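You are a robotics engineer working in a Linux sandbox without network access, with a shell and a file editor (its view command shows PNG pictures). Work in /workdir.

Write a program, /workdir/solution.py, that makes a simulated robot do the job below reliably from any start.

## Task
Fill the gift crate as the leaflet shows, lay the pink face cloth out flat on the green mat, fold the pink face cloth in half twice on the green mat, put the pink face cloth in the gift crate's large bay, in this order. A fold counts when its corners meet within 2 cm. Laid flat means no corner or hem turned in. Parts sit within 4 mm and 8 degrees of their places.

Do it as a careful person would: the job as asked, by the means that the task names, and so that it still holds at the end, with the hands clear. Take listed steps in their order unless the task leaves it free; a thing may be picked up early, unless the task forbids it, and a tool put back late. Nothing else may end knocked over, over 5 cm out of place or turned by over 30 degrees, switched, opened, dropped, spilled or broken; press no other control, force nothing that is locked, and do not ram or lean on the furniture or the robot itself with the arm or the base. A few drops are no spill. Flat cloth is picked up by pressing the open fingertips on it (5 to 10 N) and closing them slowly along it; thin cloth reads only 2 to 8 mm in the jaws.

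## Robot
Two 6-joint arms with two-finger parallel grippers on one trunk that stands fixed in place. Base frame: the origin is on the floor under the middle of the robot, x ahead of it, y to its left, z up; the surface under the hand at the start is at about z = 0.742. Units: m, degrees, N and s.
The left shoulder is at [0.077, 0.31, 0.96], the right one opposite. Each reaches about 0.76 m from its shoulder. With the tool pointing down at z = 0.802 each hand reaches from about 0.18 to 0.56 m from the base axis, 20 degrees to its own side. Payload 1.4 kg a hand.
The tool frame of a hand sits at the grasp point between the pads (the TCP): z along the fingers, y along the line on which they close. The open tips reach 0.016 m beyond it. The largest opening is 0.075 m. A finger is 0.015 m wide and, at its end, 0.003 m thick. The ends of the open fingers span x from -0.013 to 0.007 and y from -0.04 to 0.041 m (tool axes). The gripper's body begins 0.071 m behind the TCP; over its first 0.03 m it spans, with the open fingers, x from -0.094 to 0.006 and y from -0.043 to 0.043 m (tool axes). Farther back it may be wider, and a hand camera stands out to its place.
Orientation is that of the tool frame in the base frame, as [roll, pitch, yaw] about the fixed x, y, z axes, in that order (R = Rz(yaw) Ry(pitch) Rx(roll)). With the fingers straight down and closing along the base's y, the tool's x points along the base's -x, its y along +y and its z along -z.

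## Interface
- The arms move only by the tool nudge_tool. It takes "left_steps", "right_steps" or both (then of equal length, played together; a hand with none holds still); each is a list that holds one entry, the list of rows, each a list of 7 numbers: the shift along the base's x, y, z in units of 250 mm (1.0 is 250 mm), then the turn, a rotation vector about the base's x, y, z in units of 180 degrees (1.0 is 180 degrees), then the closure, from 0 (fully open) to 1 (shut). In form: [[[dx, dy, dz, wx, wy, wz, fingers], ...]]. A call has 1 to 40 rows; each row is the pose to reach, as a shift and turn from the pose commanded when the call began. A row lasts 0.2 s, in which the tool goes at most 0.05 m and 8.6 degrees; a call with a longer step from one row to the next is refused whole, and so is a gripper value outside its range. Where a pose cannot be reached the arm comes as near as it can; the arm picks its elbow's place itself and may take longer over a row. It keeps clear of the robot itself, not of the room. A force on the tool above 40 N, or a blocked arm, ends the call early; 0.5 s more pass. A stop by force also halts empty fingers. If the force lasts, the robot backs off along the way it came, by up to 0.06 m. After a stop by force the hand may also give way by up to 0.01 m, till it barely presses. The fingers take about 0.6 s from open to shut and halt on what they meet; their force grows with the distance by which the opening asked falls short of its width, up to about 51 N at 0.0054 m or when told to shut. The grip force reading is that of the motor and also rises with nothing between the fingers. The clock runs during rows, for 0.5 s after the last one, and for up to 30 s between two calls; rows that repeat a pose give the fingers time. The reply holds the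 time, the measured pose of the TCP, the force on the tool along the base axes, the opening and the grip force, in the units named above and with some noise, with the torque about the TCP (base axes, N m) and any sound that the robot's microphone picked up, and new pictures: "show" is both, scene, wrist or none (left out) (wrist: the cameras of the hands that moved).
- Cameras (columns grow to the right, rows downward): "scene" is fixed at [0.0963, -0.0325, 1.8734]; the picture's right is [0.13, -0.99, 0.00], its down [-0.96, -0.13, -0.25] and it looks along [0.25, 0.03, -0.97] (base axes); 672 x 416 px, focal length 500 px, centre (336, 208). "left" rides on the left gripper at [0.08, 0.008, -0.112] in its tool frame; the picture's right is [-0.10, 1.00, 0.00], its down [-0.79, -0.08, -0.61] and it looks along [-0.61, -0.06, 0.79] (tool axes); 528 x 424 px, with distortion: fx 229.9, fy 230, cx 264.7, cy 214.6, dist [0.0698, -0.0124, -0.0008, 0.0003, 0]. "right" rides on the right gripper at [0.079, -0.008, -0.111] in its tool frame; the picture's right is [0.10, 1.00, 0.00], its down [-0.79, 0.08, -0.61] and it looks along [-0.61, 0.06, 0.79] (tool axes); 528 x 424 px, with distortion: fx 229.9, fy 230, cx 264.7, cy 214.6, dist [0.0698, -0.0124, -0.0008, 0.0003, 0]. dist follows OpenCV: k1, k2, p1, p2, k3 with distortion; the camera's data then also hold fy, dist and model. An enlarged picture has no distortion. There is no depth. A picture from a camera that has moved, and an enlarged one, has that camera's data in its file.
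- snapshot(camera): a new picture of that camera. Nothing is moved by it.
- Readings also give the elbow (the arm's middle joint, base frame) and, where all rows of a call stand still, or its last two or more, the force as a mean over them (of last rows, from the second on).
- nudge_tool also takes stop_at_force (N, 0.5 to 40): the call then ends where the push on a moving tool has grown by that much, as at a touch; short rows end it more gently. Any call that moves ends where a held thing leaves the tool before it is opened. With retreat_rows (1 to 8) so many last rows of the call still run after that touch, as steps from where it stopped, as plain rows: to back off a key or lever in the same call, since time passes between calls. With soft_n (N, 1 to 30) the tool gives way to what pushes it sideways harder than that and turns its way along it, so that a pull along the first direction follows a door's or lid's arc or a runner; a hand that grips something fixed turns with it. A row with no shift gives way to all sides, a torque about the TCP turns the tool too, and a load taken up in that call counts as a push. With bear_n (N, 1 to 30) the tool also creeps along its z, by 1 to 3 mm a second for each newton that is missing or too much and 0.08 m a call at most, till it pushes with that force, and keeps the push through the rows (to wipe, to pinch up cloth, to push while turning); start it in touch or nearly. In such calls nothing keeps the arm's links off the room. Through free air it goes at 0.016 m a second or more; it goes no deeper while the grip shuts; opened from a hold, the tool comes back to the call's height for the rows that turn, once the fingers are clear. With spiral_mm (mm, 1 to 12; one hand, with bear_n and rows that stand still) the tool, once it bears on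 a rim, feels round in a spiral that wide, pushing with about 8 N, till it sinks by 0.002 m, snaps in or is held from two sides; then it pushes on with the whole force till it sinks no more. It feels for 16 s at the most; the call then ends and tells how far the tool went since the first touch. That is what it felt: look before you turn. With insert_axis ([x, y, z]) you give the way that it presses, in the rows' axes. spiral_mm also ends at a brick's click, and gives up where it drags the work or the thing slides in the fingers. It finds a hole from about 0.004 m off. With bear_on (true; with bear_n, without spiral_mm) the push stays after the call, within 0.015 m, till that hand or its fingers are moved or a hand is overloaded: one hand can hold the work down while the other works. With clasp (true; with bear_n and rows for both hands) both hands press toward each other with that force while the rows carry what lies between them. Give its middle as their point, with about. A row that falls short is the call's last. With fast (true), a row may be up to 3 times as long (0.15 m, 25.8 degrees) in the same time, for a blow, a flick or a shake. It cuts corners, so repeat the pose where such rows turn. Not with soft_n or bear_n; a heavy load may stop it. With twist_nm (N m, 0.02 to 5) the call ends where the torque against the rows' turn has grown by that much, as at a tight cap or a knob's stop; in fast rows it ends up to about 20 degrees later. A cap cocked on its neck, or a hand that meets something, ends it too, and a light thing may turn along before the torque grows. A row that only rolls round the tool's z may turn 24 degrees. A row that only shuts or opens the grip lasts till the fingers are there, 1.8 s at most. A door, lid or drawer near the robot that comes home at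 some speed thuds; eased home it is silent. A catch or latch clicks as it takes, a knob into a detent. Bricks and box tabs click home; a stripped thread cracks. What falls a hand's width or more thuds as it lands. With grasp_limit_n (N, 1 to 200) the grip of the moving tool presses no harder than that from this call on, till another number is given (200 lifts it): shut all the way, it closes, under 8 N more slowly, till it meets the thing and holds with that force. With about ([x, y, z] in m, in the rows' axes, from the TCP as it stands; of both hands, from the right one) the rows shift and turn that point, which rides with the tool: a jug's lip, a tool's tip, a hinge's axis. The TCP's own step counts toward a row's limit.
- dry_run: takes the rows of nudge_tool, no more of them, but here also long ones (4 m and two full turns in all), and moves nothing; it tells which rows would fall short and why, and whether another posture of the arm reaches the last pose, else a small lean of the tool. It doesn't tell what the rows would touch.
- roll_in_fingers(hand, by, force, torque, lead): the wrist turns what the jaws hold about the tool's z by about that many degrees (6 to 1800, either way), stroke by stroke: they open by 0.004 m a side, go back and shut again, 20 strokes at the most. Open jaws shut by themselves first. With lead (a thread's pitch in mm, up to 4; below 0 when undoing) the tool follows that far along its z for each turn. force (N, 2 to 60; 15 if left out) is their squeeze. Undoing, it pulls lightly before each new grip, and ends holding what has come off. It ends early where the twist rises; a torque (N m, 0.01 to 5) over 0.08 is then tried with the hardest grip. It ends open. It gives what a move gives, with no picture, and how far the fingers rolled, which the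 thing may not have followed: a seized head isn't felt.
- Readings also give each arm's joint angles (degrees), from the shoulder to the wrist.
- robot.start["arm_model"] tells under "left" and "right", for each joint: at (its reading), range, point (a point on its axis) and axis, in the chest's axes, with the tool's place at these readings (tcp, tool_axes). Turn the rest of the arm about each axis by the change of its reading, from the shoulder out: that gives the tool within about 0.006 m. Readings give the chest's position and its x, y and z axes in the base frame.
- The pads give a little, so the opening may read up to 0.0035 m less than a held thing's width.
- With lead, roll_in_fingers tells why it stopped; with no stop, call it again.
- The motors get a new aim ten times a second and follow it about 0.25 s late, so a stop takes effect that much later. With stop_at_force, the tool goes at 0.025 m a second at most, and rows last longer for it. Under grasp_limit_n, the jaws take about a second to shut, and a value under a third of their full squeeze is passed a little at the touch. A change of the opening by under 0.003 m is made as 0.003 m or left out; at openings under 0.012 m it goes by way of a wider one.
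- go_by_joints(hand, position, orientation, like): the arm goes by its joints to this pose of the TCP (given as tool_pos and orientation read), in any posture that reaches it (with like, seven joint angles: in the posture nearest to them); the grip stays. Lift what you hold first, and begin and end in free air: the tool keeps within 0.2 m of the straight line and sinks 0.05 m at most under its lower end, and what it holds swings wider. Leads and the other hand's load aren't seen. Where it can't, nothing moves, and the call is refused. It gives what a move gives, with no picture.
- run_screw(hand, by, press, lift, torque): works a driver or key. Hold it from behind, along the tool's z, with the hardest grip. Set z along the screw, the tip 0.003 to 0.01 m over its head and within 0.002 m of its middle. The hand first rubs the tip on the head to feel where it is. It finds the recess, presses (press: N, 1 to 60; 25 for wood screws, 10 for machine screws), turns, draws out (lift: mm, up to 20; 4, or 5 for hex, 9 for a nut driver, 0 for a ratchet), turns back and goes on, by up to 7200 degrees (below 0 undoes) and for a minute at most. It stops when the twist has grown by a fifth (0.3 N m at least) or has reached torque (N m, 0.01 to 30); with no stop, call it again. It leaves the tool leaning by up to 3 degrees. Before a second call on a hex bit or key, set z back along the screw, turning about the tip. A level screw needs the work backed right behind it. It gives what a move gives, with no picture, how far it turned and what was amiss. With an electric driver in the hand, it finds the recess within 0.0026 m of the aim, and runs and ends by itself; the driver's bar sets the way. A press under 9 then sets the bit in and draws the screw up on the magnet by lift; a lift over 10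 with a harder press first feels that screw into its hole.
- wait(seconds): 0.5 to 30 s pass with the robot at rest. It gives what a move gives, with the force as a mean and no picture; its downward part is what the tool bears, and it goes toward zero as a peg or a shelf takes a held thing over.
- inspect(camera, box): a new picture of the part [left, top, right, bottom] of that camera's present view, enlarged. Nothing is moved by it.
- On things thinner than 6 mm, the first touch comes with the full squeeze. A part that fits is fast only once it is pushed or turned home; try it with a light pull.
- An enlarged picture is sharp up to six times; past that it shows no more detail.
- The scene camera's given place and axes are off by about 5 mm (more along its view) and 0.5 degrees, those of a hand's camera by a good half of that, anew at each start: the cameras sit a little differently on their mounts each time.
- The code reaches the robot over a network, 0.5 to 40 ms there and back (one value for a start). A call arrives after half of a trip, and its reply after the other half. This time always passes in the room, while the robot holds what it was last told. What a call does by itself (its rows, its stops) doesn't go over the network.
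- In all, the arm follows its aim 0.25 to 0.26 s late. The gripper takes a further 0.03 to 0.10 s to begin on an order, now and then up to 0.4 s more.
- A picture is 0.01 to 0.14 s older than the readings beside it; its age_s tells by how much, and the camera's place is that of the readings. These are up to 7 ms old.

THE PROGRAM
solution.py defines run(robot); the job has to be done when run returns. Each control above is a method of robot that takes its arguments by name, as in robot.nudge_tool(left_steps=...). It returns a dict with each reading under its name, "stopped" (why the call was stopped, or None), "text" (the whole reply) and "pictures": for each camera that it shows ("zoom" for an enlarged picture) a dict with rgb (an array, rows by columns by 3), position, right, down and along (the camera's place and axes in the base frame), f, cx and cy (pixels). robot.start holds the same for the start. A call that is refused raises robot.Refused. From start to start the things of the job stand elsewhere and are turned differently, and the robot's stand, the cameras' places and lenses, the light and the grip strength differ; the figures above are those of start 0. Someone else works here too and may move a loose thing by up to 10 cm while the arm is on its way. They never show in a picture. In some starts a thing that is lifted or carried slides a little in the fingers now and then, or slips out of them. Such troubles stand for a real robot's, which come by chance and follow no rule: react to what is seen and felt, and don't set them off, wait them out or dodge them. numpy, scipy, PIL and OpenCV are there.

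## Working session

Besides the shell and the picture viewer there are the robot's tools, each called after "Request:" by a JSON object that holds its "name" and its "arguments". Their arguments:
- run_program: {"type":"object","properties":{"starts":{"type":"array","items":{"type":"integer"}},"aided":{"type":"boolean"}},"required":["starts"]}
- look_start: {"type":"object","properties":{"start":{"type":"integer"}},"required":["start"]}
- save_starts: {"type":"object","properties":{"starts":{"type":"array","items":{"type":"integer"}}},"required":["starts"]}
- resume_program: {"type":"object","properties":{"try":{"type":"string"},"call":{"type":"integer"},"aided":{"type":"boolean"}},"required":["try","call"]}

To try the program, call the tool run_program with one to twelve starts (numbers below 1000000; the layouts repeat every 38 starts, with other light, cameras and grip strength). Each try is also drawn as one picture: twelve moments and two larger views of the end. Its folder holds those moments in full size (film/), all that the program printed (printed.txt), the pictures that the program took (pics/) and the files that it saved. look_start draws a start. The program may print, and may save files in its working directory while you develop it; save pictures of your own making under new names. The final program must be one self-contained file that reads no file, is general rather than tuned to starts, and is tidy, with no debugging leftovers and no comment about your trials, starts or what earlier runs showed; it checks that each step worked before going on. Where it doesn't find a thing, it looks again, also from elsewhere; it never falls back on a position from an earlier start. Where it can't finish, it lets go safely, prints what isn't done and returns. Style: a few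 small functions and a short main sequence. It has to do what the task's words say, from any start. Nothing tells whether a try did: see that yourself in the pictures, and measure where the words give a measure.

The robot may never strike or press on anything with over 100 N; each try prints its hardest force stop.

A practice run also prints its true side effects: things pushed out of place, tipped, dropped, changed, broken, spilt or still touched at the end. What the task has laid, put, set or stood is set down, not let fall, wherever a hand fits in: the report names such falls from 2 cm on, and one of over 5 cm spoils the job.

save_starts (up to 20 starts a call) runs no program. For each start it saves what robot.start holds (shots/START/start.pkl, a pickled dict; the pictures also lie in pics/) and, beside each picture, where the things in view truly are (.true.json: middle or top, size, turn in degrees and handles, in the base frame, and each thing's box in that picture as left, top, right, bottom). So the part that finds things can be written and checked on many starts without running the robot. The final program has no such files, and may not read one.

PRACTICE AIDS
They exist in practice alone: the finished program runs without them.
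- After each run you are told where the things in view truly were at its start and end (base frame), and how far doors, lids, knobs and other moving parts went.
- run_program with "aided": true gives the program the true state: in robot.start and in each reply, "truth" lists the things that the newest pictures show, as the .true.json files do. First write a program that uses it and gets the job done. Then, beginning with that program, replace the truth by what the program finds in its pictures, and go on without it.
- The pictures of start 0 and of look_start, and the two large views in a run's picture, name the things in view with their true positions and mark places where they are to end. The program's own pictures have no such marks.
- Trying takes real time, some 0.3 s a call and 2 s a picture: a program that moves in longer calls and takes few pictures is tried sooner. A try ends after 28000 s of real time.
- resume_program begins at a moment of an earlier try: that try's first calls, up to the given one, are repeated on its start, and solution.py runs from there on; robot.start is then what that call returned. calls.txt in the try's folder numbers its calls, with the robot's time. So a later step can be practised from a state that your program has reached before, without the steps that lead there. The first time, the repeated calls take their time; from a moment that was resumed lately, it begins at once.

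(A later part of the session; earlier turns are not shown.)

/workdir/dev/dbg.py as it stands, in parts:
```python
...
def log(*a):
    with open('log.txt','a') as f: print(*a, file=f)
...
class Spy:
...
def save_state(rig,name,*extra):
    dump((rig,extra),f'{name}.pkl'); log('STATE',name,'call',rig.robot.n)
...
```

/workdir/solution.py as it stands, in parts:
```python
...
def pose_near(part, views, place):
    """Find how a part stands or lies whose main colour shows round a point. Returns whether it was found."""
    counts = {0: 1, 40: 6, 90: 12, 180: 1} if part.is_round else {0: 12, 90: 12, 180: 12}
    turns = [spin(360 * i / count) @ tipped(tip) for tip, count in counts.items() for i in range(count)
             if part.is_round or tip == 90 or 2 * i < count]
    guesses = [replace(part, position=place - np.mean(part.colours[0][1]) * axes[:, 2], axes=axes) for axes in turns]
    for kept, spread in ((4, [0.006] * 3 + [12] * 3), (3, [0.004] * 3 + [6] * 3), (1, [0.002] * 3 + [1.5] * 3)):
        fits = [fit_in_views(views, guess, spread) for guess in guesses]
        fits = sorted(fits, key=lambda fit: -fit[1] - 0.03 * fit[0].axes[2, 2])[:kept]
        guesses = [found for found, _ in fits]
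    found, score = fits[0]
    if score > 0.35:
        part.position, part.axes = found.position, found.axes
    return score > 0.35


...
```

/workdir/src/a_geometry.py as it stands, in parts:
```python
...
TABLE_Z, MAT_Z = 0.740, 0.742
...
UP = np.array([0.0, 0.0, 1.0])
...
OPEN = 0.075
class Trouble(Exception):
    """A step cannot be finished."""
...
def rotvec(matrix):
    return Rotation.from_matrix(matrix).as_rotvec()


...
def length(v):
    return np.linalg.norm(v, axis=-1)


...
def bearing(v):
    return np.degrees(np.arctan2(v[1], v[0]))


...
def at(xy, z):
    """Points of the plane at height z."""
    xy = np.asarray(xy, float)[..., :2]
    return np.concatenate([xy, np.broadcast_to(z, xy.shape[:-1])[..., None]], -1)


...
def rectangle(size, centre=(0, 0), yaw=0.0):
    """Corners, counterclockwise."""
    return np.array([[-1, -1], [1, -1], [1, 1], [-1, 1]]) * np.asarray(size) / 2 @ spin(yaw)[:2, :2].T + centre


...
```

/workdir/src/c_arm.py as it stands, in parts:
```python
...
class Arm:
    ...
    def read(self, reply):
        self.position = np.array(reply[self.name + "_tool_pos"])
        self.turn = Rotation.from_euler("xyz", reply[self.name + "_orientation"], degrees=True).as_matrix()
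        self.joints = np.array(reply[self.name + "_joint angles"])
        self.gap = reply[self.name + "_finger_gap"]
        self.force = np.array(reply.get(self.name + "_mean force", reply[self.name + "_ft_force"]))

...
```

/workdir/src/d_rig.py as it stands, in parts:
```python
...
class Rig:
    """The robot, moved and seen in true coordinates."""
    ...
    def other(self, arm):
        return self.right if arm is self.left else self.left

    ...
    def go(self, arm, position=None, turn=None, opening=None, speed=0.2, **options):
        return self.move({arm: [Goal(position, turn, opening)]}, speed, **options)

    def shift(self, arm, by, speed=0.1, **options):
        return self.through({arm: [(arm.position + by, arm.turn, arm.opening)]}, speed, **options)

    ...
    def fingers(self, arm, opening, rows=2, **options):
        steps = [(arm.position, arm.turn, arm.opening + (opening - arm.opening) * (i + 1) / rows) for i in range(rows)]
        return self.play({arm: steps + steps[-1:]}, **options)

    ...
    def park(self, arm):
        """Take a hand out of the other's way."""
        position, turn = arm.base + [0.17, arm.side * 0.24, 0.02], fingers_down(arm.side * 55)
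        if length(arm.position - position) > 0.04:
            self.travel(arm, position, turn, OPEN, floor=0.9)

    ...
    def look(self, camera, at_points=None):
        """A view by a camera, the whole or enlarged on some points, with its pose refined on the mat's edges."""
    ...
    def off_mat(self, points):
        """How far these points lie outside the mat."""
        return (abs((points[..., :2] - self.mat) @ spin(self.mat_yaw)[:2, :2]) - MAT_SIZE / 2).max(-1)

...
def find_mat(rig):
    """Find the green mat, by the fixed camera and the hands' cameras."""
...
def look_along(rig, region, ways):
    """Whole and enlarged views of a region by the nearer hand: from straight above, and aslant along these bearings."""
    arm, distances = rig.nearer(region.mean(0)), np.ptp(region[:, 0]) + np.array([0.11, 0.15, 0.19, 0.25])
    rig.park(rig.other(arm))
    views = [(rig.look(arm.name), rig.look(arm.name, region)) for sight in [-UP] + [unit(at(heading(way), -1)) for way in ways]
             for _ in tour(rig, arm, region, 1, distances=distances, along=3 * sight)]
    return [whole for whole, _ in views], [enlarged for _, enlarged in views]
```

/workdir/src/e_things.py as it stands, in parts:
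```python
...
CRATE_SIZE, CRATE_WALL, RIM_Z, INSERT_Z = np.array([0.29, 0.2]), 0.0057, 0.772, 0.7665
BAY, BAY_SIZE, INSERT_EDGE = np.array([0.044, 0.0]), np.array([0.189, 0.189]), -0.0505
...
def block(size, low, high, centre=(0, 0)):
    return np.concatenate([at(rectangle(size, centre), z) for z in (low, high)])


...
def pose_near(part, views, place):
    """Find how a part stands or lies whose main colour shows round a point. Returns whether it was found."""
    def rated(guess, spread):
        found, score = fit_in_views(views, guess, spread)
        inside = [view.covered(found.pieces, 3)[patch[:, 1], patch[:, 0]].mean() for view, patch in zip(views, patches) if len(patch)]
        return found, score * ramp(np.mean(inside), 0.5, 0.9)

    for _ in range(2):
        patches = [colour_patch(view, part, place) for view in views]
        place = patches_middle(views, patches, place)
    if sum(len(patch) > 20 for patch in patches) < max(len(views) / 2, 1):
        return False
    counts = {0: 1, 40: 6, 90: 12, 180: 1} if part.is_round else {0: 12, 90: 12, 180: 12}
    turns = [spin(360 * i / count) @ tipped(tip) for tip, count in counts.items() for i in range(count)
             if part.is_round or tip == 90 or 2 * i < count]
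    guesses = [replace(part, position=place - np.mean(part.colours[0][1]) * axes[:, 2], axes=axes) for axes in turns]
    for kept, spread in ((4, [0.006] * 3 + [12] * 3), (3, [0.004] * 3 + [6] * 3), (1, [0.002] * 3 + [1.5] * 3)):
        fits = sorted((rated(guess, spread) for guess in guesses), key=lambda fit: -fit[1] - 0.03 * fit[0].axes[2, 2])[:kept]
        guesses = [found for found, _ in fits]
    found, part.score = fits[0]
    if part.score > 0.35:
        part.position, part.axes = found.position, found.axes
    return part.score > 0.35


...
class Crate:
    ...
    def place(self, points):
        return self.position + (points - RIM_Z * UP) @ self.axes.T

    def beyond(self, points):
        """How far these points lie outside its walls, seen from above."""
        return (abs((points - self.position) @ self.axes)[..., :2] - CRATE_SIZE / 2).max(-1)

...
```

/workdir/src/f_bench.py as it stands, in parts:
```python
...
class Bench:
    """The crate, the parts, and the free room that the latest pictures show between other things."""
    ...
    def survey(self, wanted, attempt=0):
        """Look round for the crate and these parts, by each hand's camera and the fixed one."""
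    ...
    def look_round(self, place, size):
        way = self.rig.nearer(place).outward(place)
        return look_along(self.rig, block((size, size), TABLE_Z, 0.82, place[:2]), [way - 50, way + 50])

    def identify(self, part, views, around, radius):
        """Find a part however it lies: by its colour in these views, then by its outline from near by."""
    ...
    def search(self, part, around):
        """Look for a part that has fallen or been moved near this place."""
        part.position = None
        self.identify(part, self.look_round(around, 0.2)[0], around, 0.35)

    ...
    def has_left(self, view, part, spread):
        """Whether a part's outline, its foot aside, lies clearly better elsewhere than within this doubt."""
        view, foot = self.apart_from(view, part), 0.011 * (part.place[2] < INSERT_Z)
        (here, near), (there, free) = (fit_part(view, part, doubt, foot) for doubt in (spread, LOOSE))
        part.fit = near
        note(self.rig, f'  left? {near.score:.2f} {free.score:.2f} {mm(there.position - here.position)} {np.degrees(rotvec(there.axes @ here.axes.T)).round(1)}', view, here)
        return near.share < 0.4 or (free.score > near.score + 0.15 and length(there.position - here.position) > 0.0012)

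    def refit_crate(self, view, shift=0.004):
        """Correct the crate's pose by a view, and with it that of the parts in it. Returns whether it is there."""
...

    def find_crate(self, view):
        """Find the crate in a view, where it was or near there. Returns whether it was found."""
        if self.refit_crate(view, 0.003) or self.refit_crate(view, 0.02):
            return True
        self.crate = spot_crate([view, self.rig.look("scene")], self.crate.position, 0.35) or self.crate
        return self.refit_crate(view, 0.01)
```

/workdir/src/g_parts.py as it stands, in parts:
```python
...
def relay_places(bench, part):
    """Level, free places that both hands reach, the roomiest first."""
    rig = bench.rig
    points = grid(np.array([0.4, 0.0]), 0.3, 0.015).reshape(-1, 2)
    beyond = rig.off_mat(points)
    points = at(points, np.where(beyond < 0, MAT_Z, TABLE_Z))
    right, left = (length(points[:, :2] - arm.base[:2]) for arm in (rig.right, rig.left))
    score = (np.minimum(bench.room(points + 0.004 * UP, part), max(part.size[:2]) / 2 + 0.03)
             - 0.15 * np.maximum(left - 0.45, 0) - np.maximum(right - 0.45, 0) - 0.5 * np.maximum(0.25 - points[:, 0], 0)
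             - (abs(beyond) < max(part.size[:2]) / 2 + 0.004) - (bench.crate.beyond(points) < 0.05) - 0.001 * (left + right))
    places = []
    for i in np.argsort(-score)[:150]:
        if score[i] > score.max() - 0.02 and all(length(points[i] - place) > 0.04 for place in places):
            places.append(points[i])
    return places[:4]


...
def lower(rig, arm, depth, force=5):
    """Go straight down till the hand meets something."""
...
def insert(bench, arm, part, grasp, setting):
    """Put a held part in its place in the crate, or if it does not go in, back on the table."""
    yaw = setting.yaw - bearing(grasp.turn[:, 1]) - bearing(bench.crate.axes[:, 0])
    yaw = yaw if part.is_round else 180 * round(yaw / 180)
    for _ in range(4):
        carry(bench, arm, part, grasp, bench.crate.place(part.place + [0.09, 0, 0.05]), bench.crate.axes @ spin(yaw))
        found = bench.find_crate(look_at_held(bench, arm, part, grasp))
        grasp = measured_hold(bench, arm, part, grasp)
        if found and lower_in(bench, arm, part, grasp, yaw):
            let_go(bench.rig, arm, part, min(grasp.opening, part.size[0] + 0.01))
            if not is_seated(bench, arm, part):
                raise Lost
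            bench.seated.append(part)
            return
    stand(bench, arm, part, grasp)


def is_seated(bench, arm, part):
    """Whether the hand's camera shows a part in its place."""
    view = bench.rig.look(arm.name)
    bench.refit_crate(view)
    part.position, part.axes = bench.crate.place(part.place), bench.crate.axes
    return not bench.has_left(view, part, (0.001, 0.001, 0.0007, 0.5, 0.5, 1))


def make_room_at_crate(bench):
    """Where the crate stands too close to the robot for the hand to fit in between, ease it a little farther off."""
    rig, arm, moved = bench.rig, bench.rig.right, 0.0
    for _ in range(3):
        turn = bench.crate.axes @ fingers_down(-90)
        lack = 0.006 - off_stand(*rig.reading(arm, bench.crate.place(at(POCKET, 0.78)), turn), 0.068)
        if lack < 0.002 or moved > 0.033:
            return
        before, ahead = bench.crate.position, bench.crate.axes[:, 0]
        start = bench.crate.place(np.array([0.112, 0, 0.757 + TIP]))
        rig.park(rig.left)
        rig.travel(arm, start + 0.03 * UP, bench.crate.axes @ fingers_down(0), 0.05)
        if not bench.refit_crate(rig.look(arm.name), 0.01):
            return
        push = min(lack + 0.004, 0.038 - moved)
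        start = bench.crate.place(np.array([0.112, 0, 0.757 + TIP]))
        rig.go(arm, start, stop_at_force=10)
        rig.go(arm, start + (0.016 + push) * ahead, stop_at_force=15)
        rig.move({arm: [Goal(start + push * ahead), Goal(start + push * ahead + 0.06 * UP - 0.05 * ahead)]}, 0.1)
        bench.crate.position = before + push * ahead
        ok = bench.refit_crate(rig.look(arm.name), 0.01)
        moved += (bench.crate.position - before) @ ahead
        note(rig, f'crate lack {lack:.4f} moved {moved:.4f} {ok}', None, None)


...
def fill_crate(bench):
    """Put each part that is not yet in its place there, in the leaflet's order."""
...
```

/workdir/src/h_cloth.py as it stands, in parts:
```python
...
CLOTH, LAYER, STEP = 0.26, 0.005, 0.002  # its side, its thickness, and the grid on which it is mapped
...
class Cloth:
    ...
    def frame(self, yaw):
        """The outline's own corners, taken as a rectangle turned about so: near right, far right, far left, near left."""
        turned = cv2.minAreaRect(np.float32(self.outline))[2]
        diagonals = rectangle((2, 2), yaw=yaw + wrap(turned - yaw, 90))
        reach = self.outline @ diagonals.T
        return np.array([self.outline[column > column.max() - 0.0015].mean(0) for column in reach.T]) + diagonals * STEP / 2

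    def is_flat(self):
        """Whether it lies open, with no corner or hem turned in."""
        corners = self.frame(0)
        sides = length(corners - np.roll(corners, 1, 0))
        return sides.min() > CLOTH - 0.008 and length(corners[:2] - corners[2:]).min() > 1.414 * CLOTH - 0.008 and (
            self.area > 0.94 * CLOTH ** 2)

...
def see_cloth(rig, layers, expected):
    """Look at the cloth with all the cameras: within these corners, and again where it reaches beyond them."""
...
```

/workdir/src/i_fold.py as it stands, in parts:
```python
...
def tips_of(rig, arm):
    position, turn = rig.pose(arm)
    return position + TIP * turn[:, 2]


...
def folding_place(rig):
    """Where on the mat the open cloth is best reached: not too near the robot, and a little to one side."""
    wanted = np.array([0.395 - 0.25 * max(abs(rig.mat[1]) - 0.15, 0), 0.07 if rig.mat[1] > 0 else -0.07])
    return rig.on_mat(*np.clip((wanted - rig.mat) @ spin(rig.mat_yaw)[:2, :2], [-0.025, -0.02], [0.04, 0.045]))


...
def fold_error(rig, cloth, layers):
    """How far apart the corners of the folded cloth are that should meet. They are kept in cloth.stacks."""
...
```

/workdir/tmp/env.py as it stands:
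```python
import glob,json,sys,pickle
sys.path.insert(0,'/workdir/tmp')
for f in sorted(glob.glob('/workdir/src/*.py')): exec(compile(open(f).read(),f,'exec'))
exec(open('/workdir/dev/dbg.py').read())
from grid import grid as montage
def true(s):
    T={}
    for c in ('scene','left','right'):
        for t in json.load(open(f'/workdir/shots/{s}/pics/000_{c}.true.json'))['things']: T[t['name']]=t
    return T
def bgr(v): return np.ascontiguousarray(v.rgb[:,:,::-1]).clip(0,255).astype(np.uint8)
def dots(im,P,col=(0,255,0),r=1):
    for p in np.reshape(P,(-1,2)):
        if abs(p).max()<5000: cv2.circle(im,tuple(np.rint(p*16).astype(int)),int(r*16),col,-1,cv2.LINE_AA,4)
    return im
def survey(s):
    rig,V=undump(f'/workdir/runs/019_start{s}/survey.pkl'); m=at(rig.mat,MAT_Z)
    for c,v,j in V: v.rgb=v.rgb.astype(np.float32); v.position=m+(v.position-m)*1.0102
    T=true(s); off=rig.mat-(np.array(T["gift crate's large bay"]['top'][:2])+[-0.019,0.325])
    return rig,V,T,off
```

```bash
cd /workdir && python3 - <<'E'
def sub(p,a,b):
    s=open(p).read(); assert s.count(a)==1,(p,a,s.count(a)); open(p,'w').write(s.replace(a,b))
sub('src/e_things.py','''    found, part.score = fits[0]
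    if part.score > 0.35:
        part.position, part.axes = found.position, found.axes
    return part.score > 0.35''','''    found, score = fits[0]
    if score > 0.52:
        part.position, part.axes = found.position, found.axes
    return score > 0.52''')
sub('src/f_bench.py','''self.identify(part, self.look_round(around, 0.2)[0], around, 0.35)''','''self.identify(part, self.look_round(around, 0.2)[0] or [self.rig.look("scene")], around, 0.35)''')
sub('src/f_bench.py','''        return near.share < 0.4 or (free.score > near.score + 0.15 and length(there.position - here.position) > 0.0012)''',
'''        apart = length(there.middle - here.middle) + 0.025 * length(rotvec(there.axes @ here.axes.T))
        return near.share < 0.4 or (free.score > near.score + 0.15 and apart > 0.0015)''')
sub('src/g_parts.py','''             - (abs(beyond) < max(part.size[:2]) / 2 + 0.004) - (bench.crate.beyond(points) < 0.05) - 0.001 * (left + right))''',
'''             - 0.06 * np.maximum(rig.mat[0] - 0.06 - points[:, 0], 0) - 0.001 * (left + right)
             - (abs(beyond) < max(part.size[:2]) / 2 + 0.004) - (bench.crate.beyond(points) < 0.05))''')
sub('src/g_parts.py','"""Level, free places that both hands reach, the roomiest first."""','"""Level, free places that both hands reach, away from the table\'s edge, the roomiest first."""')
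E
cat src/h_cloth.py src/i_fold.py; cat tmp/j_main_draft.py
```

```text
# ---------------------------------------------------------------- seeing the cloth

CLOTH, LAYER, STEP = 0.26, 0.005, 0.002  # its side, its thickness, and the grid on which it is mapped


def cloth_evidence(rig, view, points, z):
    """1 where a view shows cloth at points of a level plane, -1 where it shows mat, table or crate, else 0."""
    tints, seen = from_above(view, points, z)
    no_arm = view.hidden.any()
    beside = np.maximum(is_table(tints) * no_arm, is_wood(tints)) * (rig.off_mat(points) > -0.01)
    return seen * (is_pink(tints) - np.maximum(is_green(tints), beside))


@dataclass
class Corner:
    """A corner that lies bare on the mat, the way from it into the cloth, and how clearly it shows."""
    place: np.ndarray
    inward: np.ndarray
    score: float


class Cloth:
    """The cloth's outline as several views show it, and how surely each place is cloth."""

    def __init__(self, rig, views, layers, around):
        self.points, self.heights = grid(around, 0.34, STEP), (MAT_Z + 0.002, MAT_Z + LAYER * layers)
        sights = np.array([cloth_evidence(rig, view, self.points, z) for view in views for z in self.heights])
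        self.evidence = np.float32(sights.sum(0) / np.maximum(abs(sights).sum(0), 3))
        mask = cv2.morphologyEx(np.uint8((sights.min(0) > -0.3) & (self.evidence > 0.3)), cv2.MORPH_OPEN, disc(1))
        found = max(cv2.findContours(mask, cv2.RETR_EXTERNAL, cv2.CHAIN_APPROX_NONE)[0], key=cv2.contourArea,
                    default=np.zeros((1, 1, 2), np.int32))
        self.mask = cv2.drawContours(0 * mask, [found], 0, 1, -1)
        self.outline = self.points[found[:, 0, 1], found[:, 0, 0]]
        self.area, self.middle = self.mask.sum() * STEP ** 2, self.points[self.mask > 0].mean(0)

    def bare_corners(self):
        """The places that look most like a right-angled corner lying flat."""
        around, directions, scores = grid(np.zeros(2), 0.04, STEP), np.arange(0, 360, 7.5), []
        weight = (length(around) > 0.002) * (length(around) < 0.04) / (length(around) + 0.004)
        for direction in directions:
            off = wrap(bearing(np.moveaxis(around, -1, 0)) - direction)
            sectors = [(1, -38, 0), (1, 0, 38), (-1, -100, -54), (-1, 54, 100)]
            kernels = [sign * weight * (off >= low) * (off <= high) for sign, low, high in sectors] + [-weight * (abs(off) > 100)]
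            fits = [cv2.filter2D(self.evidence, -1, np.float32(kernel / abs(kernel.sum()))) for kernel in kernels]
            scores.append((2 * np.mean(fits, 0) + np.min(fits, 0)) / 3)
        best, direction = np.max(scores, 0) * cv2.dilate(self.mask, disc(2)), directions[np.argmax(scores, 0)]
        peaks = (best == ndimage.maximum_filter(best, 15)) & (best > 0.3)
        corners = [Corner(*found) for found in zip(self.points[peaks], heading(direction[peaks]).T, best[peaks])]
        return sorted(corners, key=lambda corner: -corner.score)[:8]

    def frame(self, yaw):
        """The outline's own corners, taken as a rectangle turned about so: near right, far right, far left, near left."""
        turned = cv2.minAreaRect(np.float32(self.outline))[2]
        diagonals = rectangle((2, 2), yaw=yaw + wrap(turned - yaw, 90))
        reach = self.outline @ diagonals.T
        return np.array([self.outline[column > column.max() - 0.0015].mean(0) for column in reach.T]) + diagonals * STEP / 2

    def is_flat(self):
        """Whether it lies open, with no corner or hem turned in."""
        corners = self.frame(0)
        sides = length(corners - np.roll(corners, 1, 0))
        return sides.min() > CLOTH - 0.008 and length(corners[:2] - corners[2:]).min() > 1.414 * CLOTH - 0.008 and (
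            self.area > 0.94 * CLOTH ** 2)

    def has_moved(self, rig, views):
        """Whether these views show the mat where the cloth was."""
        inner = self.points[cv2.erode(self.mask, disc(4)) > 0]
        sights = [np.max([cloth_evidence(rig, view, inner, z) for z in self.heights], 0) for view in views]
        return any((sight < -0.5).sum() * STEP ** 2 > 3e-4 for sight in sights)


def see_cloth(rig, layers, expected):
    """Look at the cloth with all the cameras: within these corners, and again where it reaches beyond them."""
    for _ in range(3):
        views, middle = [], expected.mean(0)
        frame = at(expected + 0.025 * np.sign(expected - middle), MAT_Z)
        for arm in sorted(rig.arms, key=lambda arm: length(arm.position[:2] - middle)):
            rig.park(rig.other(arm))
            views += [rig.look(arm.name) for _ in tour(rig, arm, frame, 2, apart=55)]
        rig.park(arm)
        views.append(rig.look("scene", at(rectangle((0.5, 0.5), middle), MAT_Z)))
        cloth = Cloth(rig, views, layers, middle)
        note_cloth(rig, cloth, views)
        if cloth.area < 0.15 * CLOTH ** 2:
            expected = rig.mat_corners()
        elif (abs(cloth.outline - middle) < abs(expected - middle).max(0) + 0.045).all():
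            return cloth
        else:
            expected = cloth.frame(0)
    raise Trouble("the cloth was not found")


def corner_patch(view, place, outward, z):
    """A fine level grid round a corner, whose rows and columns run out over its two edges, and what a view shows there."""
    points = grid(np.array([-0.015, -0.015]), 0.045, 0.0005) @ spin(outward - 45)[:2, :2].T + place
    return points, *from_above(view, points, z)


def outer_corner(view, place, outward, z, within):
    """The corner of the box round all the cloth that reaches within this distance of its farthest tip."""
    points, tints, seen = corner_patch(view, place, outward, z)
    pink = np.uint8(seen & (cv2.GaussianBlur(np.float32(is_pink(tints)), (0, 0), 1) > 0.5))
    cells = np.argwhere(cv2.morphologyEx(pink, cv2.MORPH_OPEN, disc(2)))
    if not len(cells):
        return points[0, 0]
    return points[tuple(cells[cells.sum(1) >= cells.sum(1).max() - 2000 * within].max(0))]


def top_corner(view, place, outward, z):
    """The corner of the uppermost sheet: where the first sharp edges meet, as one goes outward from its middle."""
    points, tints, _ = corner_patch(view, place, outward, z)
    shade, scores = np.float32(tints[..., 2] + 0.7 * tints[..., 0]), []
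    for image in (shade, shade.T):
        slope = abs(cv2.Sobel(cv2.GaussianBlur(image, (0, 0), 1.2, sigmaY=3), -1, 1, 0))
        sharp = cv2.morphologyEx(slope, cv2.MORPH_TOPHAT, np.ones((1, 13))) * (slope == cv2.dilate(slope, np.ones((1, 7))))
        edges = np.float32(ramp(sharp / (np.median(slope[:50, :50]) + 1e-6), 3.5, 7))
        first = cv2.GaussianBlur(np.diff(np.maximum.accumulate(edges, 1), prepend=np.float32(0)), (0, 0), 3, sigmaY=0.1)
        scores.append(0.05 + cv2.filter2D(first, -1, np.linspace(0, 1, 40)[:, None], anchor=(0, 39)))
    return points[np.unravel_index((scores[0] * scores[1].T).argmax(), shade.shape)]


@dataclass
class Stack:
    """Corners that lie on one another: the lowest and the uppermost, the way out from them, and how far they are apart."""
    corners: np.ndarray
    outward: float
    spread: float = 0.0

    @property
    def middle(self):
        return self.corners[:, :2].mean(0)

    def slide(self, view):
        """How far this view shows them to have slid."""
        axes, z = spin(self.outward - 45)[:2, :2], self.corners[0, 2]
        expected = axes @ (view.on_plane(view.project(self.corners), z)[:, :2] @ axes).max(0)
        slid = outer_corner(view, expected, self.outward, z, 0.012) - expected
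        return slid * (length(slid) < 0.035)


def see_stack(rig, place, outward, layers):
    """Measure the corners near a place: from straight above, and aslant from outside, which shows the lowest."""
    views = look_along(rig, block((0.11, 0.11), MAT_Z, 0.77, place - 0.015 * heading(outward)), [outward + 180])[1]
    low = MAT_Z + (0.003 if rig.off_mat(place) < 0 else 0.006)
    high = low + 0.0065 * layers
    found = np.array([outer_corner(views[-1], place, outward, low, 0.0015), top_corner(views[0], place, outward, high),
                      outer_corner(views[0], place, outward, (low + high) / 2, 0.012) - 0.002 * heading(outward)])
    stack = Stack(at(found[:2], np.array([low, high])), outward, length(found[:layers, None] - found[:layers]).max())
    note_stack(rig, stack, found, layers, place, views)
    return stack


# ---------------------------------------------------------------- handling the cloth

@dataclass
class Pinch:
    """Where a hand sets its open fingers down. Given an outward way, only the finger on that side moves, and the
    hand rolls by up to scoop degrees to keep it on the mat."""
    goal: Goal
    outward: np.ndarray = field(default_factory=lambda: np.zeros(2))
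    scoop: float = 0.0


def tips_of(rig, arm):
    position, turn = rig.pose(arm)
    return position + TIP * turn[:, 2]


def tips_ease(bench, arm, goal):
    """The room (m) that a hand has at this goal, up to what is enough; a degree to a joint's limit counts as 1 mm."""
    rig = bench.rig
    if arm.slack(goal.position, goal.turn) < -12:
        return 0.001 * arm.slack(goal.position, goal.turn)
    read = rig.reading(arm, goal.position, goal.turn)
    points, radii = hand_points(goal.position, goal.turn, 0.05)
    off_crate = bench.crate.beyond(points)
    free = np.maximum(points[:, 2] - 0.812, 0.045 - np.minimum(rig.off_mat(points), off_crate))
    walls = np.maximum(abs(off_crate + CRATE_WALL / 2) - CRATE_WALL / 2, points[:, 2] - RIM_Z)
    room = np.min([free, walls, rig.off_leaflets(points) + 0.008] + [part.distance(points) for part in bench.seated], 0) - radii
    return min(room.min(), off_stand(*read, 0.05), 0.001 * arm.slack(*read), 0.006)


def best_goal(bench, arm, tips, yaw, lean, askew=30, roll=np.zeros(3)):
    """A goal for the fingertips with about this yaw, lean and roll, as reach and room allow, and a score for it."""
    best = (-1.0, None)
    ways = itertools.product(np.arange(-askew, askew + 1, 7.5), np.arange(-10, 46, 5), np.linspace(1, 0, 1 + int(10 * length(roll))))
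    for cost, turned, leaning, part in sorted((3e-5 * abs(t) + 6e-5 * abs(l - lean) + 0.003 * (1 - p), t, l, p) for t, l, p in ways):
        if 0.006 - cost <= best[0]:
            break
        turn = rot(part * roll) @ fingers_down(yaw + turned, leaning)
        goal = Goal(tips - TIP * turn[:, 2], turn)
        best = max(best, (tips_ease(bench, arm, goal) - cost, goal), key=lambda pair: pair[0])
    return best


def roll_of(turn):
    """By how many degrees the jaws are out of level."""
    return np.degrees(np.arcsin(abs(turn[2, 1])))


def dip(outward, scoop, gap=0.0):
    """The roll, of up to scoop degrees, that sets the outer fingertip lower than the inner one by four pressed layers."""
    return min(np.arcsin(0.011 / max(gap, 0.011)), np.radians(scoop)) * np.cross(UP, at(outward, 0))


def finger_rows(arm, outward, opening, count, scoop=0.0):
    """Rows that bring the fingers to an opening while the inner one stays where it is."""
    inner = np.sign(arm.turn[:2, 1] @ outward) * np.array([0, -0.5, 0])
    still, rows = arm.position + arm.turn @ (inner * arm.gap + TIP * UP), []
    for gap in np.linspace(arm.gap, opening, count):
        turn = rot(dip(outward, scoop, gap) - dip(outward, scoop, arm.gap)) @ arm.turn
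        rows.append((still - turn @ (inner * gap + TIP * UP), turn, gap))
    return in_steps({arm: rows}, 0.04, 0.14)[arm]


def pinch(rig, cloth, pinches, opening, layers=1, gaps=(0.0015, 0.011)):
    """Press the open fingertips on the cloth and shut them. Returns where each hand set down, or None unless all end
    between these gaps."""
    for arm in rig.arms:
        if arm not in pinches:
            rig.park(arm)
    goals = {arm: one.goal for arm, one in pinches.items()}
    for arm, goal in goals.items():
        rig.travel(arm, goal.position + 0.065 * UP, goal.turn, opening, floor=0.8)
    if cloth.has_moved(rig, [rig.look(arm.name) for arm in goals] + [rig.look("scene", at(cloth.outline, MAT_Z))]):
        note(rig, 'cloth has moved')
        return None
    rig.settle({arm: Goal(goal.position + (0.013 + LAYER * layers) * UP, goal.turn) for arm, goal in goals.items()}, 0.002,
               stop_at_force=15)
    for arm in goals:
        for force in (4, 7):
            if tips_of(rig, arm)[2] > MAT_Z + 0.006 + LAYER * layers:
                rig.shift(arm, (MAT_Z - 0.015 - tips_of(rig, arm)[2]) * UP, stop_at_force=force)
    brief(rig, ' touch', list(goals))
    places = {arm: tips_of(rig, arm)[:2] for arm in goals}
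    for _ in range(3):
        rows = {arm: finger_rows(arm, one.outward, 0, 11, one.scoop) for arm, one in pinches.items()}
        if not rig.play({arm: path[:1] * 2 + path for arm, path in rows.items()}, bear_n=7, insert_axis=[0, 0, -1]):
            break
    brief(rig, ' shut', list(goals))
    if all(arm.opening == 0 and gaps[0] < arm.gap < gaps[1] for arm in goals):
        return places
    release(rig, goals)
    return None


def draw(bench, paths):
    """Move the fingertips along paths of stops as best_goal takes them, by hand."""
    bench.rig.move({arm: [best_goal(bench, arm, *stop)[1] for stop in path] for arm, path in paths.items()}, 0.08)
    brief(bench.rig, ' draw', list(paths))


def release(rig, arms, opening=OPEN, ahead=np.zeros(2), brush=0.0):
    """Open the fingers so that only the one ahead moves, brush on that way over the cloth, and lift them."""
    note(rig, f'roll {[round(roll_of(rig.pose(arm)[1])) for arm in arms]}')
    rig.play({arm: finger_rows(arm, ahead, opening, 10, roll_of(rig.pose(arm)[1])) for arm in arms})
    film(rig, 'open')
    rig.through({arm: [(arm.position + at(brush * ahead, rise), arm.turn, opening) for rise in (0.006, 0.08)] for arm in arms}, 0.08)


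def folding_place(rig):
    """Where on the mat the open cloth is best reached: not too near the robot, and a little to one side."""
    wanted = np.array([0.395 - 0.25 * max(abs(rig.mat[1]) - 0.15, 0), 0.07 if rig.mat[1] > 0 else -0.07])
    return rig.on_mat(*np.clip((wanted - rig.mat) @ spin(rig.mat_yaw)[:2, :2], [-0.025, -0.02], [0.04, 0.045]))


def arms_apart(goals):
    """The room between the two arms with their hands at these goals."""
    bodies = []
    for arm, goal in goals.items():
        points, radii = hand_points(goal.position, goal.turn)
        elbow, wrist = (line[0] for line in arm.forward(arm.inverse(goal.position, goal.turn))[2][2:4])
        bodies.append((np.r_[points, np.linspace(elbow, wrist, 8)], np.r_[radii, [0.05] * 8]))
    (one, one_radii), (two, two_radii) = bodies
    return (length(one[:, None] - two) - one_radii[:, None] - two_radii).min()


def corner_grips(bench, cloth, inset):
    """Pinches of two corners that seem to share a side, the most promising first, each pair with the side it faces:
    1 away from the robot, -1 toward it."""
    found = []
    for left, right in itertools.permutations(cloth.bare_corners(), 2):
        across, yaw = length(left.place - right.place), wrap(bearing(left.place - right.place) - 90)
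        sides = (cloth.outline - left.place) @ heading(yaw)
        if 0.11 < across < CLOTH + 0.012 and abs(yaw) < 100:
            eases, goals = zip(*(best_goal(bench, arm, at(corner.place + inset * corner.inward, MAT_Z + 0.003), yaw, 20, 45)
                                 for arm, corner in zip(bench.rig.arms, (left, right))))
            goals = dict(zip(bench.rig.arms, goals))
            ease, facing = min(*eases, arms_apart(goals) - 0.03), 1 if sides.mean() < 0 else -1
            score = 2 * (left.score + right.score) + 4 * across - 3 * min(sides.max(), -sides.min()) + 30 * ease - abs(yaw) / 400
            if ease > -0.012:
                found.append((score + 0.1 * facing, facing, {arm: Pinch(goal) for arm, goal in goals.items()}))
    note(bench.rig, 'grips ' + str([(round(float(s), 2), f) for s, f, _ in sorted(found, key=lambda pair: -pair[0])[:4]]))
    return [grip[1:] for grip in sorted(found, key=lambda grip: -grip[0])]


def shake_out(bench, cloth, misses):
    """Lift the tangled or badly folded cloth by one sheet near a corner till it hangs, and draw it out over the mat."""
    rig, frame = bench.rig, cloth.frame(bench.rig.mat_yaw)
    place = frame[0] + (0.042 + 0.006 * (misses % 3)) * unit(cloth.middle - frame[0])
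    ways = [(*best_goal(bench, arm, at(place, MAT_Z + 0.008), rig.mat_yaw, 10, 60), arm) for arm in rig.arms]
    _, goal, arm = max(ways, key=lambda way: way[0] - 0.01 * way[2].distance(place))
    if not pinch(rig, cloth, {arm: Pinch(goal)}, 0.04, 2, (0.0015, 0.005 + 0.0007 * misses)):
        return None
    middle, start = folding_place(rig), tips_of(rig, arm)
    way = heading(rig.mat_yaw + 50 * arm.side)
    stops = [start + 0.1 * UP, at(start, 1.12), at(middle - 0.13 * way, 1.11), at(middle - 0.1 * way, 0.99),
             at(middle + 0.03 * way, 0.85), at(middle + 0.13 * way, 0.768)]
    for leg in (stops[:3], stops[3:]):
        draw(bench, {arm: [(tips, rig.mat_yaw, 20) for tips in leg]})
        film(rig, 'shake')
    release(rig, [arm])
    return rectangle((0.3, 0.3), middle)


def spread(bench, cloth, misses):
    """Lift the cloth by two corners, and lay it down again with these ahead. Each earlier miss alters the pinch."""
    rig, size = bench.rig, (0.8, 1.0)[misses % 2]
    grips = corner_grips(bench, cloth, 0.032 * size)[misses // 2:]
    if not grips:
        return shake_out(bench, cloth, misses)
    facing, pinches = grips[0]
    if not pinch(rig, cloth, pinches, 0.05 * size):
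        return None
    apart = min(length(tips_of(rig, rig.left) - tips_of(rig, rig.right)) + 0.04, CLOTH - 0.065 * size)
    middle, axes = folding_place(rig), spin(rig.mat_yaw)[:2, :2]
    rig.through({arm: [(arm.position + 0.08 * UP, arm.turn, 0)] for arm in rig.arms}, 0.1)
    for stops in ([(0.02, 1.0), (-0.16, 1.01)], [(-0.115, 0.955), (-0.035, 0.87), (0.045, 0.785), (0.065, 0.768), (0.095, 0.766)]):
        draw(bench, {arm: [(at(middle + axes @ [facing * x, arm.side * apart / 2], z), rig.mat_yaw, 10 + 15 * facing)
                           for x, z in stops] for arm in rig.arms})
    release(rig, rig.arms)
    return rectangle((CLOTH + 0.02, CLOTH + 0.02), middle, rig.mat_yaw)


def edge_pinch(bench, arm, edge, outward, depth, opening, yaw, lean, scoop=0.0):
    """A pinch with one finger at this depth from an edge, and the other pushing the edge toward it from outside."""
    tips = at(edge + (opening / 2 - depth) * outward, MAT_Z + 0.003)
    goal = best_goal(bench, arm, tips, yaw, lean, 15, dip(outward, scoop, opening))[1]
    across = unit(goal.turn[:2, 1]) * np.sign(goal.turn[:2, 1] @ outward)
    goal.position[:2] += opening / 2 * (across - outward)
    return Pinch(goal, across, scoop)


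def turn_over(bench, cloth, pinches, opening, layers, start, end, watched, allowance):
    """Pinch an edge and lay it over so that the point start comes onto end. Each hand watches a corner that stays."""
    rig, back = bench.rig, unit(start - end)
    places = pinch(rig, cloth, pinches, opening, layers)
    if not places:
        return False
    firsts, lasts = {arm: tips_of(rig, arm)[:2] for arm in pinches}, {}
    for arm, one in pinches.items():
        held = places[arm] - opening / 2 * one.outward - start
        lasts[arm] = end + held + (allowance - 2 * held @ back) * back
    low = 0.012 + 0.01 * layers
    for leg in ([(0.04, 0.03, 0), (0.2, 0.07, 0), (0.5, 0.09, 0), (0.72, 0.068, 15)], [(0.9, low + 0.012, 35), (1.0, low, 40)]):
        draw(bench, {arm: [(at(firsts[arm] + share * (lasts[arm] - firsts[arm]), MAT_Z + height),
                            bearing(np.cross(at(back, 0), UP) * np.sign(np.cross(at(back, 0), UP) @ -one.goal.turn[:, 0])), 15,
                            15 * (layers == 1), dip(-back, roll)) for share, height, roll in leg] for arm, one in pinches.items()})
        for arm in pinches if leg[0][0] < 0.5 else []:
            slid = watched[arm].slide(rig.look(arm.name))
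            note_slide(rig, arm, watched[arm], slid)
            lasts[arm] += slid
    film(rig, f'fold{layers}')
    release(rig, pinches, 0.05, -back, 0.03)
    return True


def fold_toward_robot(bench, cloth, _misses):
    """Fold the open cloth's far corners onto its near ones, with both hands."""
    rig, corners = bench.rig, cloth.frame(bench.rig.mat_yaw)
    far, near = corners[[1, 2]].mean(0), corners[[0, 3]].mean(0)
    yaw = bearing(far - near)
    pinches = {arm: edge_pinch(bench, arm, corner + 0.014 * heading(yaw - 90 * arm.side), heading(yaw + 15 * arm.side),
                               0.032, 0.04, yaw - 75 * arm.side, 20) for arm, corner in zip(rig.arms, corners[[2, 1]])}
    watched = {arm: Stack(at(corners[[i]], MAT_Z + 0.003), yaw + 135 * arm.side) for arm, i in zip(rig.arms, (3, 0))}
    if not turn_over(bench, cloth, pinches, 0.04, 1, far, near + 0.008 * heading(yaw - 90), watched, -0.006):
        return None
    return (corners + corners[[0, 0, 3, 3]]) / 2


def fold_to_the_right(bench, cloth, _misses):
    """Fold the halved cloth's left pair of corners onto its right one, with the hand that reaches both better."""
    (right, left), corners = cloth.stacks, cloth.frame(bench.rig.mat_yaw)
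    outward = unit(left.corners[0, :2] - right.corners[0, :2])
    yaw = bearing(outward) - 90
    edge = left.corners[0, :2] + 0.045 * heading(yaw)
    arm = min(bench.rig.arms, key=lambda arm: max(arm.distance(edge), arm.distance(edge - 0.22 * outward)))
    one = edge_pinch(bench, arm, edge, outward, 0.039, 0.046, yaw, 10, 4)
    if not turn_over(bench, cloth, {arm: one}, 0.046, 2, left.middle, right.middle, {arm: right}, -0.003):
        return None
    return (corners + corners[[0, 1, 1, 0]]) / 2


def put_in_bay(bench, cloth, _misses):
    """Take the folded cloth by its open edge, and lay it in the crate's large bay."""
    rig, arm, crate, corners = bench.rig, bench.rig.right, bench.crate, cloth.frame(bench.rig.mat_yaw)
    outward, ahead = unit(corners[:2].mean(0) - corners[2:].mean(0)), -crate.axes[:2, 1]
    yaw, last_yaw = bearing(outward) + 90, bearing(ahead) + 90
    aside = tune('aside', -0.03, -0.02)
    edge = corners[:2].mean(0) + aside * heading(yaw)
    way = [crate.place(at(BAY + [aside, y], z))
           for y, z in [(0.03, 0.89 - aside), (0.03, 0.84), (0.018, 0.8), (-0.003, 0.772), (-0.012, 0.759)]]
    scoop = min(roll_of(best_goal(bench, arm, tips, turned, 5, 0, dip(side, 30))[1].turn)
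                for tips, turned, side in ((at(edge - 0.045 * outward, MAT_Z + 0.011), yaw, outward), (way[-1], last_yaw, ahead)))
    note(rig, f'scoop {scoop:.0f}')
    if not pinch(rig, cloth, {arm: edge_pinch(bench, arm, edge, outward, 0.05, 0.06, yaw, 5, scoop)}, 0.06, 4, (0.0095, 0.02)):
        return None
    start = tips_of(rig, arm)
    lift = [start + 0.04 * UP, start + at(-0.04 * outward, 0.12), at([way[0][0], start[1]], way[0][2])]
    draw(bench, {arm: [(tips, yaw, 5, 0, dip(outward, scoop)) for tips in lift]})
    film(rig, 'hang')
    for leg in (way[:2], way[2:]):
        rig.look(arm.name)
        draw(bench, {arm: [(tips, last_yaw, 5, 0, dip(ahead, scoop)) for tips in leg]})
    film(rig, 'bay')
    release(rig, [arm], 0.055, ahead)
    return rectangle((CLOTH / 2, CLOTH / 2), crate.place(at(BAY, 0))[:2], last_yaw)


def fold_error(rig, cloth, layers):
    """How far apart the corners of the folded cloth are that should meet. They are kept in cloth.stacks."""
    corners = cloth.frame(rig.mat_yaw)
    sides = length(corners - np.roll(corners, 1, 0))
    if abs(sides - CLOTH / np.array([layers / 2, 2] * 2)).max() > 0.03:
        return CLOTH
    yaw = bearing(corners[3] - corners[0]) - 90
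    cloth.stacks = [see_stack(rig, corners[i], yaw + turn, layers) for i, turn in ((0, -135), (3, 135))[:4 // layers]]
    return max(stack.spread for stack in cloth.stacks)


# ---------------------------------------------------------------- the job

CLOTH_STEPS = (spread, fold_toward_robot, fold_to_the_right, put_in_bay, shake_out)
LAYERS = (1, 1, 2, 4, 4)  # of the cloth, after so many steps
WITHIN = {2: 0.02, 3: 0.0165, 4: 0.0185}  # how far apart its corners may be seen then


def steps_done(bench, cloth, hoped, leeway):
    """How many steps the cloth shows as done, of those hoped for; -1 if it has to be shaken out."""
    rig, crate = bench.rig, bench.crate
    if hoped < 2:
        return min(hoped + 1, 1) * int(cloth.is_flat() and length(cloth.middle - folding_place(rig)) < 0.035) - (hoped < 0)
    if hoped == 4 and (abs((at(cloth.outline, RIM_Z) - crate.position) @ crate.axes[:, :2] - BAY) > BAY_SIZE / 2 + 0.004).any():
        hoped = 3
    on_mat = hoped == 4 or rig.off_mat(cloth.outline).max() < 0.005
    return hoped if on_mat and fold_error(rig, cloth, LAYERS[hoped]) < WITHIN[hoped] + leeway else -1


def fold_and_stow(bench):
    """Spread the cloth, fold it twice and lay it in the bay, looking at it after each step and beginning anew if need be."""
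    rig, expected = bench.rig, rectangle((0.25, 0.3), bench.rig.mat)
    done = misses = spreads = rounds = 0
    while rounds < 5 and misses < 10 and spreads < 16:
        cloth = see_cloth(rig, LAYERS[done], expected)
        done = steps_done(bench, cloth, done, 0.002 * rounds)
        if done == 0 and spreads % 4 == 3 and cloth.area < 0.85 * CLOTH ** 2:
            done = -1
        note_stage(bench, cloth, done)
        if done == 4:
            return
        if done == 3:
            check_crate(bench)
        expected = CLOTH_STEPS[done](bench, cloth, misses)
        if expected is None:
            misses, expected = misses + 1, cloth.frame(0)
        else:
            rounds += done == 1 and spreads > 0 and hasattr(bench, "folded")
            misses, spreads, done = 0, (spreads + 1) * (done < 1), done + 1
    raise Trouble("the cloth is not folded and in the bay")
```

```bash
cd /workdir && cat > src/j_main.py <<'E'


# ---------------------------------------------------------------- the job

CLOTH_STEPS = (spread, fold_toward_robot, fold_to_the_right, put_in_bay, shake_out)
LAYERS = (1, 1, 2, 4, 4)  # of the cloth, after so many steps
WITHIN = {2: 0.02, 3: 0.0165, 4: 0.0175}  # how far apart its corners may be seen then
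STOWED, SPOILED = 4, -1


def steps_done(bench, cloth, hoped, leeway):
    """How many steps the cloth shows as done, where so many are hoped for."""
    rig, crate = bench.rig, bench.crate
    if hoped == SPOILED:
        return SPOILED
    if hoped < 2:
        return int(cloth.is_flat() and length(cloth.middle - folding_place(rig)) < 0.035)
    in_bay = (abs((at(cloth.outline, RIM_Z) - crate.position) @ crate.axes[:, :2] - BAY) < BAY_SIZE / 2 + 0.004).all()
    done = hoped if in_bay else min(hoped, 3)
    if not in_bay and rig.off_mat(cloth.outline).max() > 0.005:
        return SPOILED
    return done if fold_error(rig, cloth, LAYERS[done]) < WITHIN[done] + leeway else SPOILED


def fold_and_stow(bench):
    """Spread the cloth, fold it twice and lay it in the bay. It is looked at after each step, and begun anew if need be."""
    rig, expected = bench.rig, rectangle((0.25, 0.3), bench.rig.mat)
    done = misses = spreads = restarts = 0
    while restarts < 6 and misses < 10 and spreads < 20:
        cloth = see_cloth(rig, LAYERS[done], expected)
        hoped, done = done, steps_done(bench, cloth, done, min(0.0015 * restarts, 0.005))
        restarts += done == SPOILED != hoped
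        note_stage(bench, cloth, done)
        if done == STOWED:
            return
        if done == 0 and spreads % 4 == 3 and cloth.area < 0.85 * CLOTH ** 2:
            done = SPOILED
        if done == 3:
            check_crate(bench)
        expected = CLOTH_STEPS[done](bench, cloth, misses)
        if expected is None:
            misses, expected = misses + 1, cloth.frame(0)
        else:
            misses, spreads, done = 0, spreads + 1 if done < 1 else 0, done + 1
    raise Trouble("the cloth does not lie as it should")


def set_things_down(rig):
    """Lower what a hand still holds till it rests, and let it go."""
    for arm in rig.arms:
        if arm.opening == 0:
            lower(rig, arm, tips_of(rig, arm)[2] - MAT_Z - 0.005)
            rig.fingers(arm, OPEN, rows=4)
            rig.shift(arm, 0.08 * UP)


def run(robot):
    rig = Rig(robot)
    bench = Bench(rig)
    steps = [("finding the mat and the crate", find_things), ("filling the crate", fill_crate),
             ("folding the cloth and laying it in the bay", fold_and_stow), ("checking the crate", check_crate)]
    for number, (_, step) in enumerate(steps):
        try:
            step(bench)
        except (Trouble, robot.Refused) as trouble:
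            print(f"Not done: {'; '.join(name for name, _ in steps[number:])} ({trouble}).")
            set_things_down(rig)
            break
    for arm in rig.arms:
        rig.park(arm)
E
python3 - <<'E'
def sub(p,a,b):
    s=open(p).read(); assert s.count(a)==1,(p,a,s.count(a)); open(p,'w').write(s.replace(a,b))
sub('/workdir/src/g_parts.py','''            if not is_seated(bench, arm, part):''','''            if not bench.shows_seated(bench.rig.look(arm.name), part):''')
s=open('/workdir/src/g_parts.py').read(); a=s.index('def is_seated('); b=s.index('def make_room_at_crate(')
s=s[:a]+s[b:]
s+='''

def find_things(bench):
    """Find the mat, the crate and the parts."""
    find_mat(bench.rig)
    bench.rig.look("scene")
    for attempt in range(3):
        bench.survey(bench.parts, attempt)
        if bench.crate:
            make_room_at_crate(bench)
            return
    raise Trouble("the crate was not found")


def check_crate(bench):
    """Find the crate again, and put back any part that no view shows in its place."""
    rig = bench.rig
    for _ in range(2):
        before = bench.crate
        views = look_along(rig, before.place(block(CRATE_SIZE, RIM_Z, 0.82)), [bearing(before.axes[:, 0])])[1]
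        if not any(map(bench.find_crate, views)):
            raise Trouble("the crate was not found")
        if length(bench.crate.position - before.position) < 0.02:
            break
    for part in bench.seated[::-1]:
        covered = any(length(other.place[:2] - part.place[:2]) < 0.01 and other.place[2] > part.place[2] for other in bench.seated)
        if not covered and not any(bench.shows_seated(view, part) for view in views):
            note(rig, 'UNSEATED ' + part.name)
            bench.seated.remove(part)
            part.position = None
    fill_crate(bench)
'''
open('/workdir/src/g_parts.py','w').write(s)
sub('/workdir/src/f_bench.py','''    def find_crate(self, view):''','''    def shows_seated(self, view, part):
        """Whether a view shows a part in its place in the crate."""
        self.refit_crate(view)
        part.position, part.axes = self.crate.place(part.place), self.crate.axes
        return not self.has_left(view, part, (0.001, 0.001, 0.0007, 0.5, 0.5, 1))

    def find_crate(self, view):''')
open('/workdir/dev/dbg.py','a').write('''def note_stage(bench,cloth,done):
    save_state(bench.rig,f'st{bench.rig.robot.n}',replace_maps(bench),cloth); log('STAGE',done)
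def replace_maps(bench):
    import copy; b=copy.copy(bench); b.maps=[]; return b
''')
open('/workdir/dev/full.py','w').write('''_run=run; CAP=2000
@guarded
def run(robot):
    spy=Spy(robot); _note=spy.note
    def note(r):
        _note(r)
        if spy.clock>CAP: raise TimeoutError('clock')
    spy.note=note
    _run(spy); print('clock',round(spy.clock))
''')
E
./mk.sh dbg full; sed -n 1,30p src/a_geometry.py
```

```text
built
"""Fill the gift crate, then spread the face cloth, fold it twice and lay it in the crate's large bay."""
import itertools
from dataclasses import dataclass, field, replace

import cv2
import numpy as np
from scipy import ndimage
from scipy.optimize import least_squares
from scipy.spatial.transform import Rotation

TABLE_Z, MAT_Z = 0.740, 0.742
MAT_SIZE = np.array([0.38, 0.41])
UP = np.array([0.0, 0.0, 1.0])
TIP = 0.016  # from the grasp point to the fingertips
OPEN = 0.075


class Trouble(Exception):
    """A step cannot be finished."""


# ---------------------------------------------------------------- geometry

def rot(vector):
    return cv2.Rodrigues(np.asarray(vector, float))[0]


def rotvec(matrix):
    return Rotation.from_matrix(matrix).as_rotvec()
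```

```bash
cd /workdir && cat tmp/k4.py; python3 tmp/k4.py 'runs/039_start*/k*.pkl' | tail -30
```

```text
import sys; sys.path.insert(0,'tmp')
from env import *
if len(sys.argv)>2: exec(open(sys.argv[2]).read())
ims=[];E=[]
for f in sorted(glob.glob(sys.argv[1])):
    place,outward,layers,offm,V,m=undump(f)
    for v in V: v.rgb=v.rgb.astype(np.float32)
    low = MAT_Z + (0.003 if offm < 0 else 0.006); high=low+0.0065*layers; R=spin(outward-45)[:2,:2]
    m=m[np.argsort(m[:,2])]
    top=top_corner(V[0],place,outward,high); bot=outer_corner(V[-1],place,outward,low,0.0015); box=outer_corner(V[0], place, outward, (low + high) / 2, 0.012) - 0.002 * heading(outward)
    et=min(((top-p[:2])@R for p in m[-(layers//2):]),key=length); eb=min(((bot-p[:2])@R for p in m[:layers//2]),key=length); ex=box@R-(m[:,:2]@R).max(0)
    found=np.array([bot,top,box])[:layers]
    E.append([layers,*et,*eb,*ex,length(found[:,None]-found).max()-length(m[:,None,:2]-m[:,:2]).max()])
    if length(et)>0.0055 or length(eb)>0.0055:
        print(f[5:],layers,'top',mi(et),'bot',mi(eb),'z',mi(m[:,2]-low),*[mi(unit(at(place,low)-v.position)/10) for v in V])
        row=[]
        for v,z,p in ((V[0],high,top),(V[-1],low,bot)):
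            P,t,_=corner_patch(v,place,outward,z); im=np.ascontiguousarray(v.sample(v.rgb,v.project(at(P,z)))[:,:,::-1].clip(0,255).astype(np.uint8))
            im=cv2.resize(im,None,fx=1.3,fy=1.3); px=lambda p:((p-P[0,0])@R)/0.0005*1.3
            dots(im,px(v.on_plane(v.project(m),z)[:,:2]),(0,255,255),2); dots(im,px(p),(255,0,0),2); row.append(im)
        ims.append(np.hstack(row))
E=np.array(E)
for l in (2,4):
    e=E[E[:,0]==l,1:]*1000; print(l,len(e),'med',np.median(e,0).round(1),'sd',e.std(0).round(1))
n=4; ims+=[ims[0]*0]*(-len(ims)%n)
cv2.imwrite('tmp/a.png',np.vstack([np.hstack(ims[i:i+n]) for i in range(0,len(ims),n)]))
039_start1/k476.pkl 2 top [-9,3] bot [-1,-2] z [1,16] [-2,-2,-100] [42,56,-72]
039_start1/k572.pkl 4 top [-1,0] bot [7,0] z [0,2,29,34] [-1,-2,-100] [51,49,-71]
039_start13/k121.pkl 2 top [5,-6] bot [2,-7] z [0,16] [-1,3,-100] [16,-52,-84]
039_start13/k202.pkl 4 top [9,2] bot [8,0] z [0,3,10,19] [-2,-4,-100] [46,53,-71]
039_start13/k591.pkl 2 top [4,-6] bot [2,-5] z [2,15] [0,4,-100] [38,-26,-89]
039_start13/k675.pkl 4 top [8,-1] bot [10,-2] z [0,6,12,26] [-2,-4,-100] [35,42,-84]
039_start14/k196.pkl 4 top [2,2] bot [-5,-5] z [0,6,12,20] [0,-7,-100] [49,53,-69]
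039_start17/k198.pkl 4 top [0,2] bot [-9,10] z [0,7,14,20] [17,-8,-98] [55,44,-71]
039_start17/k751.pkl 2 top [14,10] bot [-1,0] z [0,14] [0,1,-100] [50,-50,-71]
039_start17/k831.pkl 4 top [-1,2] bot [-8,-2] z [9,16,28,40] [16,-7,-98] [54,46,-71]
039_start2/k103.pkl 2 top [-5,4] bot [-3,2] z [0,14] [-1,-2,-100] [47,52,-71]
039_start2/k114.pkl 2 top [9,6] bot [-4,3] z [0,13] [-2,2,-100] [40,-39,-83]
039_start2/k199.pkl 4 top [-8,4] bot [-4,-2] z [0,5,12,30] [0,-6,-100] [48,52,-71]
039_start2/k760.pkl 2 top [-3,5] bot [-5,2] z [4,12] [-1,-2,-100] [37,40,-84]
039_start2/k771.pkl 2 top [-2,1] bot [-5,3] z [0,17] [-1,3,-100] [35,-43,-83]
039_start2/k813.pkl 4 top [-3,5] bot [-5,3] z [3,7,12,20] [-1,-2,-100] [35,42,-84]
039_start2/k854.pkl 4 top [6,-3] bot [2,-4] z [0,1,13,24] [0,-6,-100] [47,53,-71]
039_start5/k197.pkl 4 top [3,6] bot [0,0] z [0,5,10,14] [-1,-6,-100] [57,42,-71]
2 30 med [ 1.2  0.5 -0.6 -0.4 -1.2 -0.9 -1.1] sd [4.1 3.2 1.9 2.1 1.8 2.3 4.1]
4 30 med [ 0.7 -0.  -0.4 -0.1 -1.  -0.1 -3.4] sd [3.1 2.5 3.9 2.6 3.3 2.3 2.9]
```

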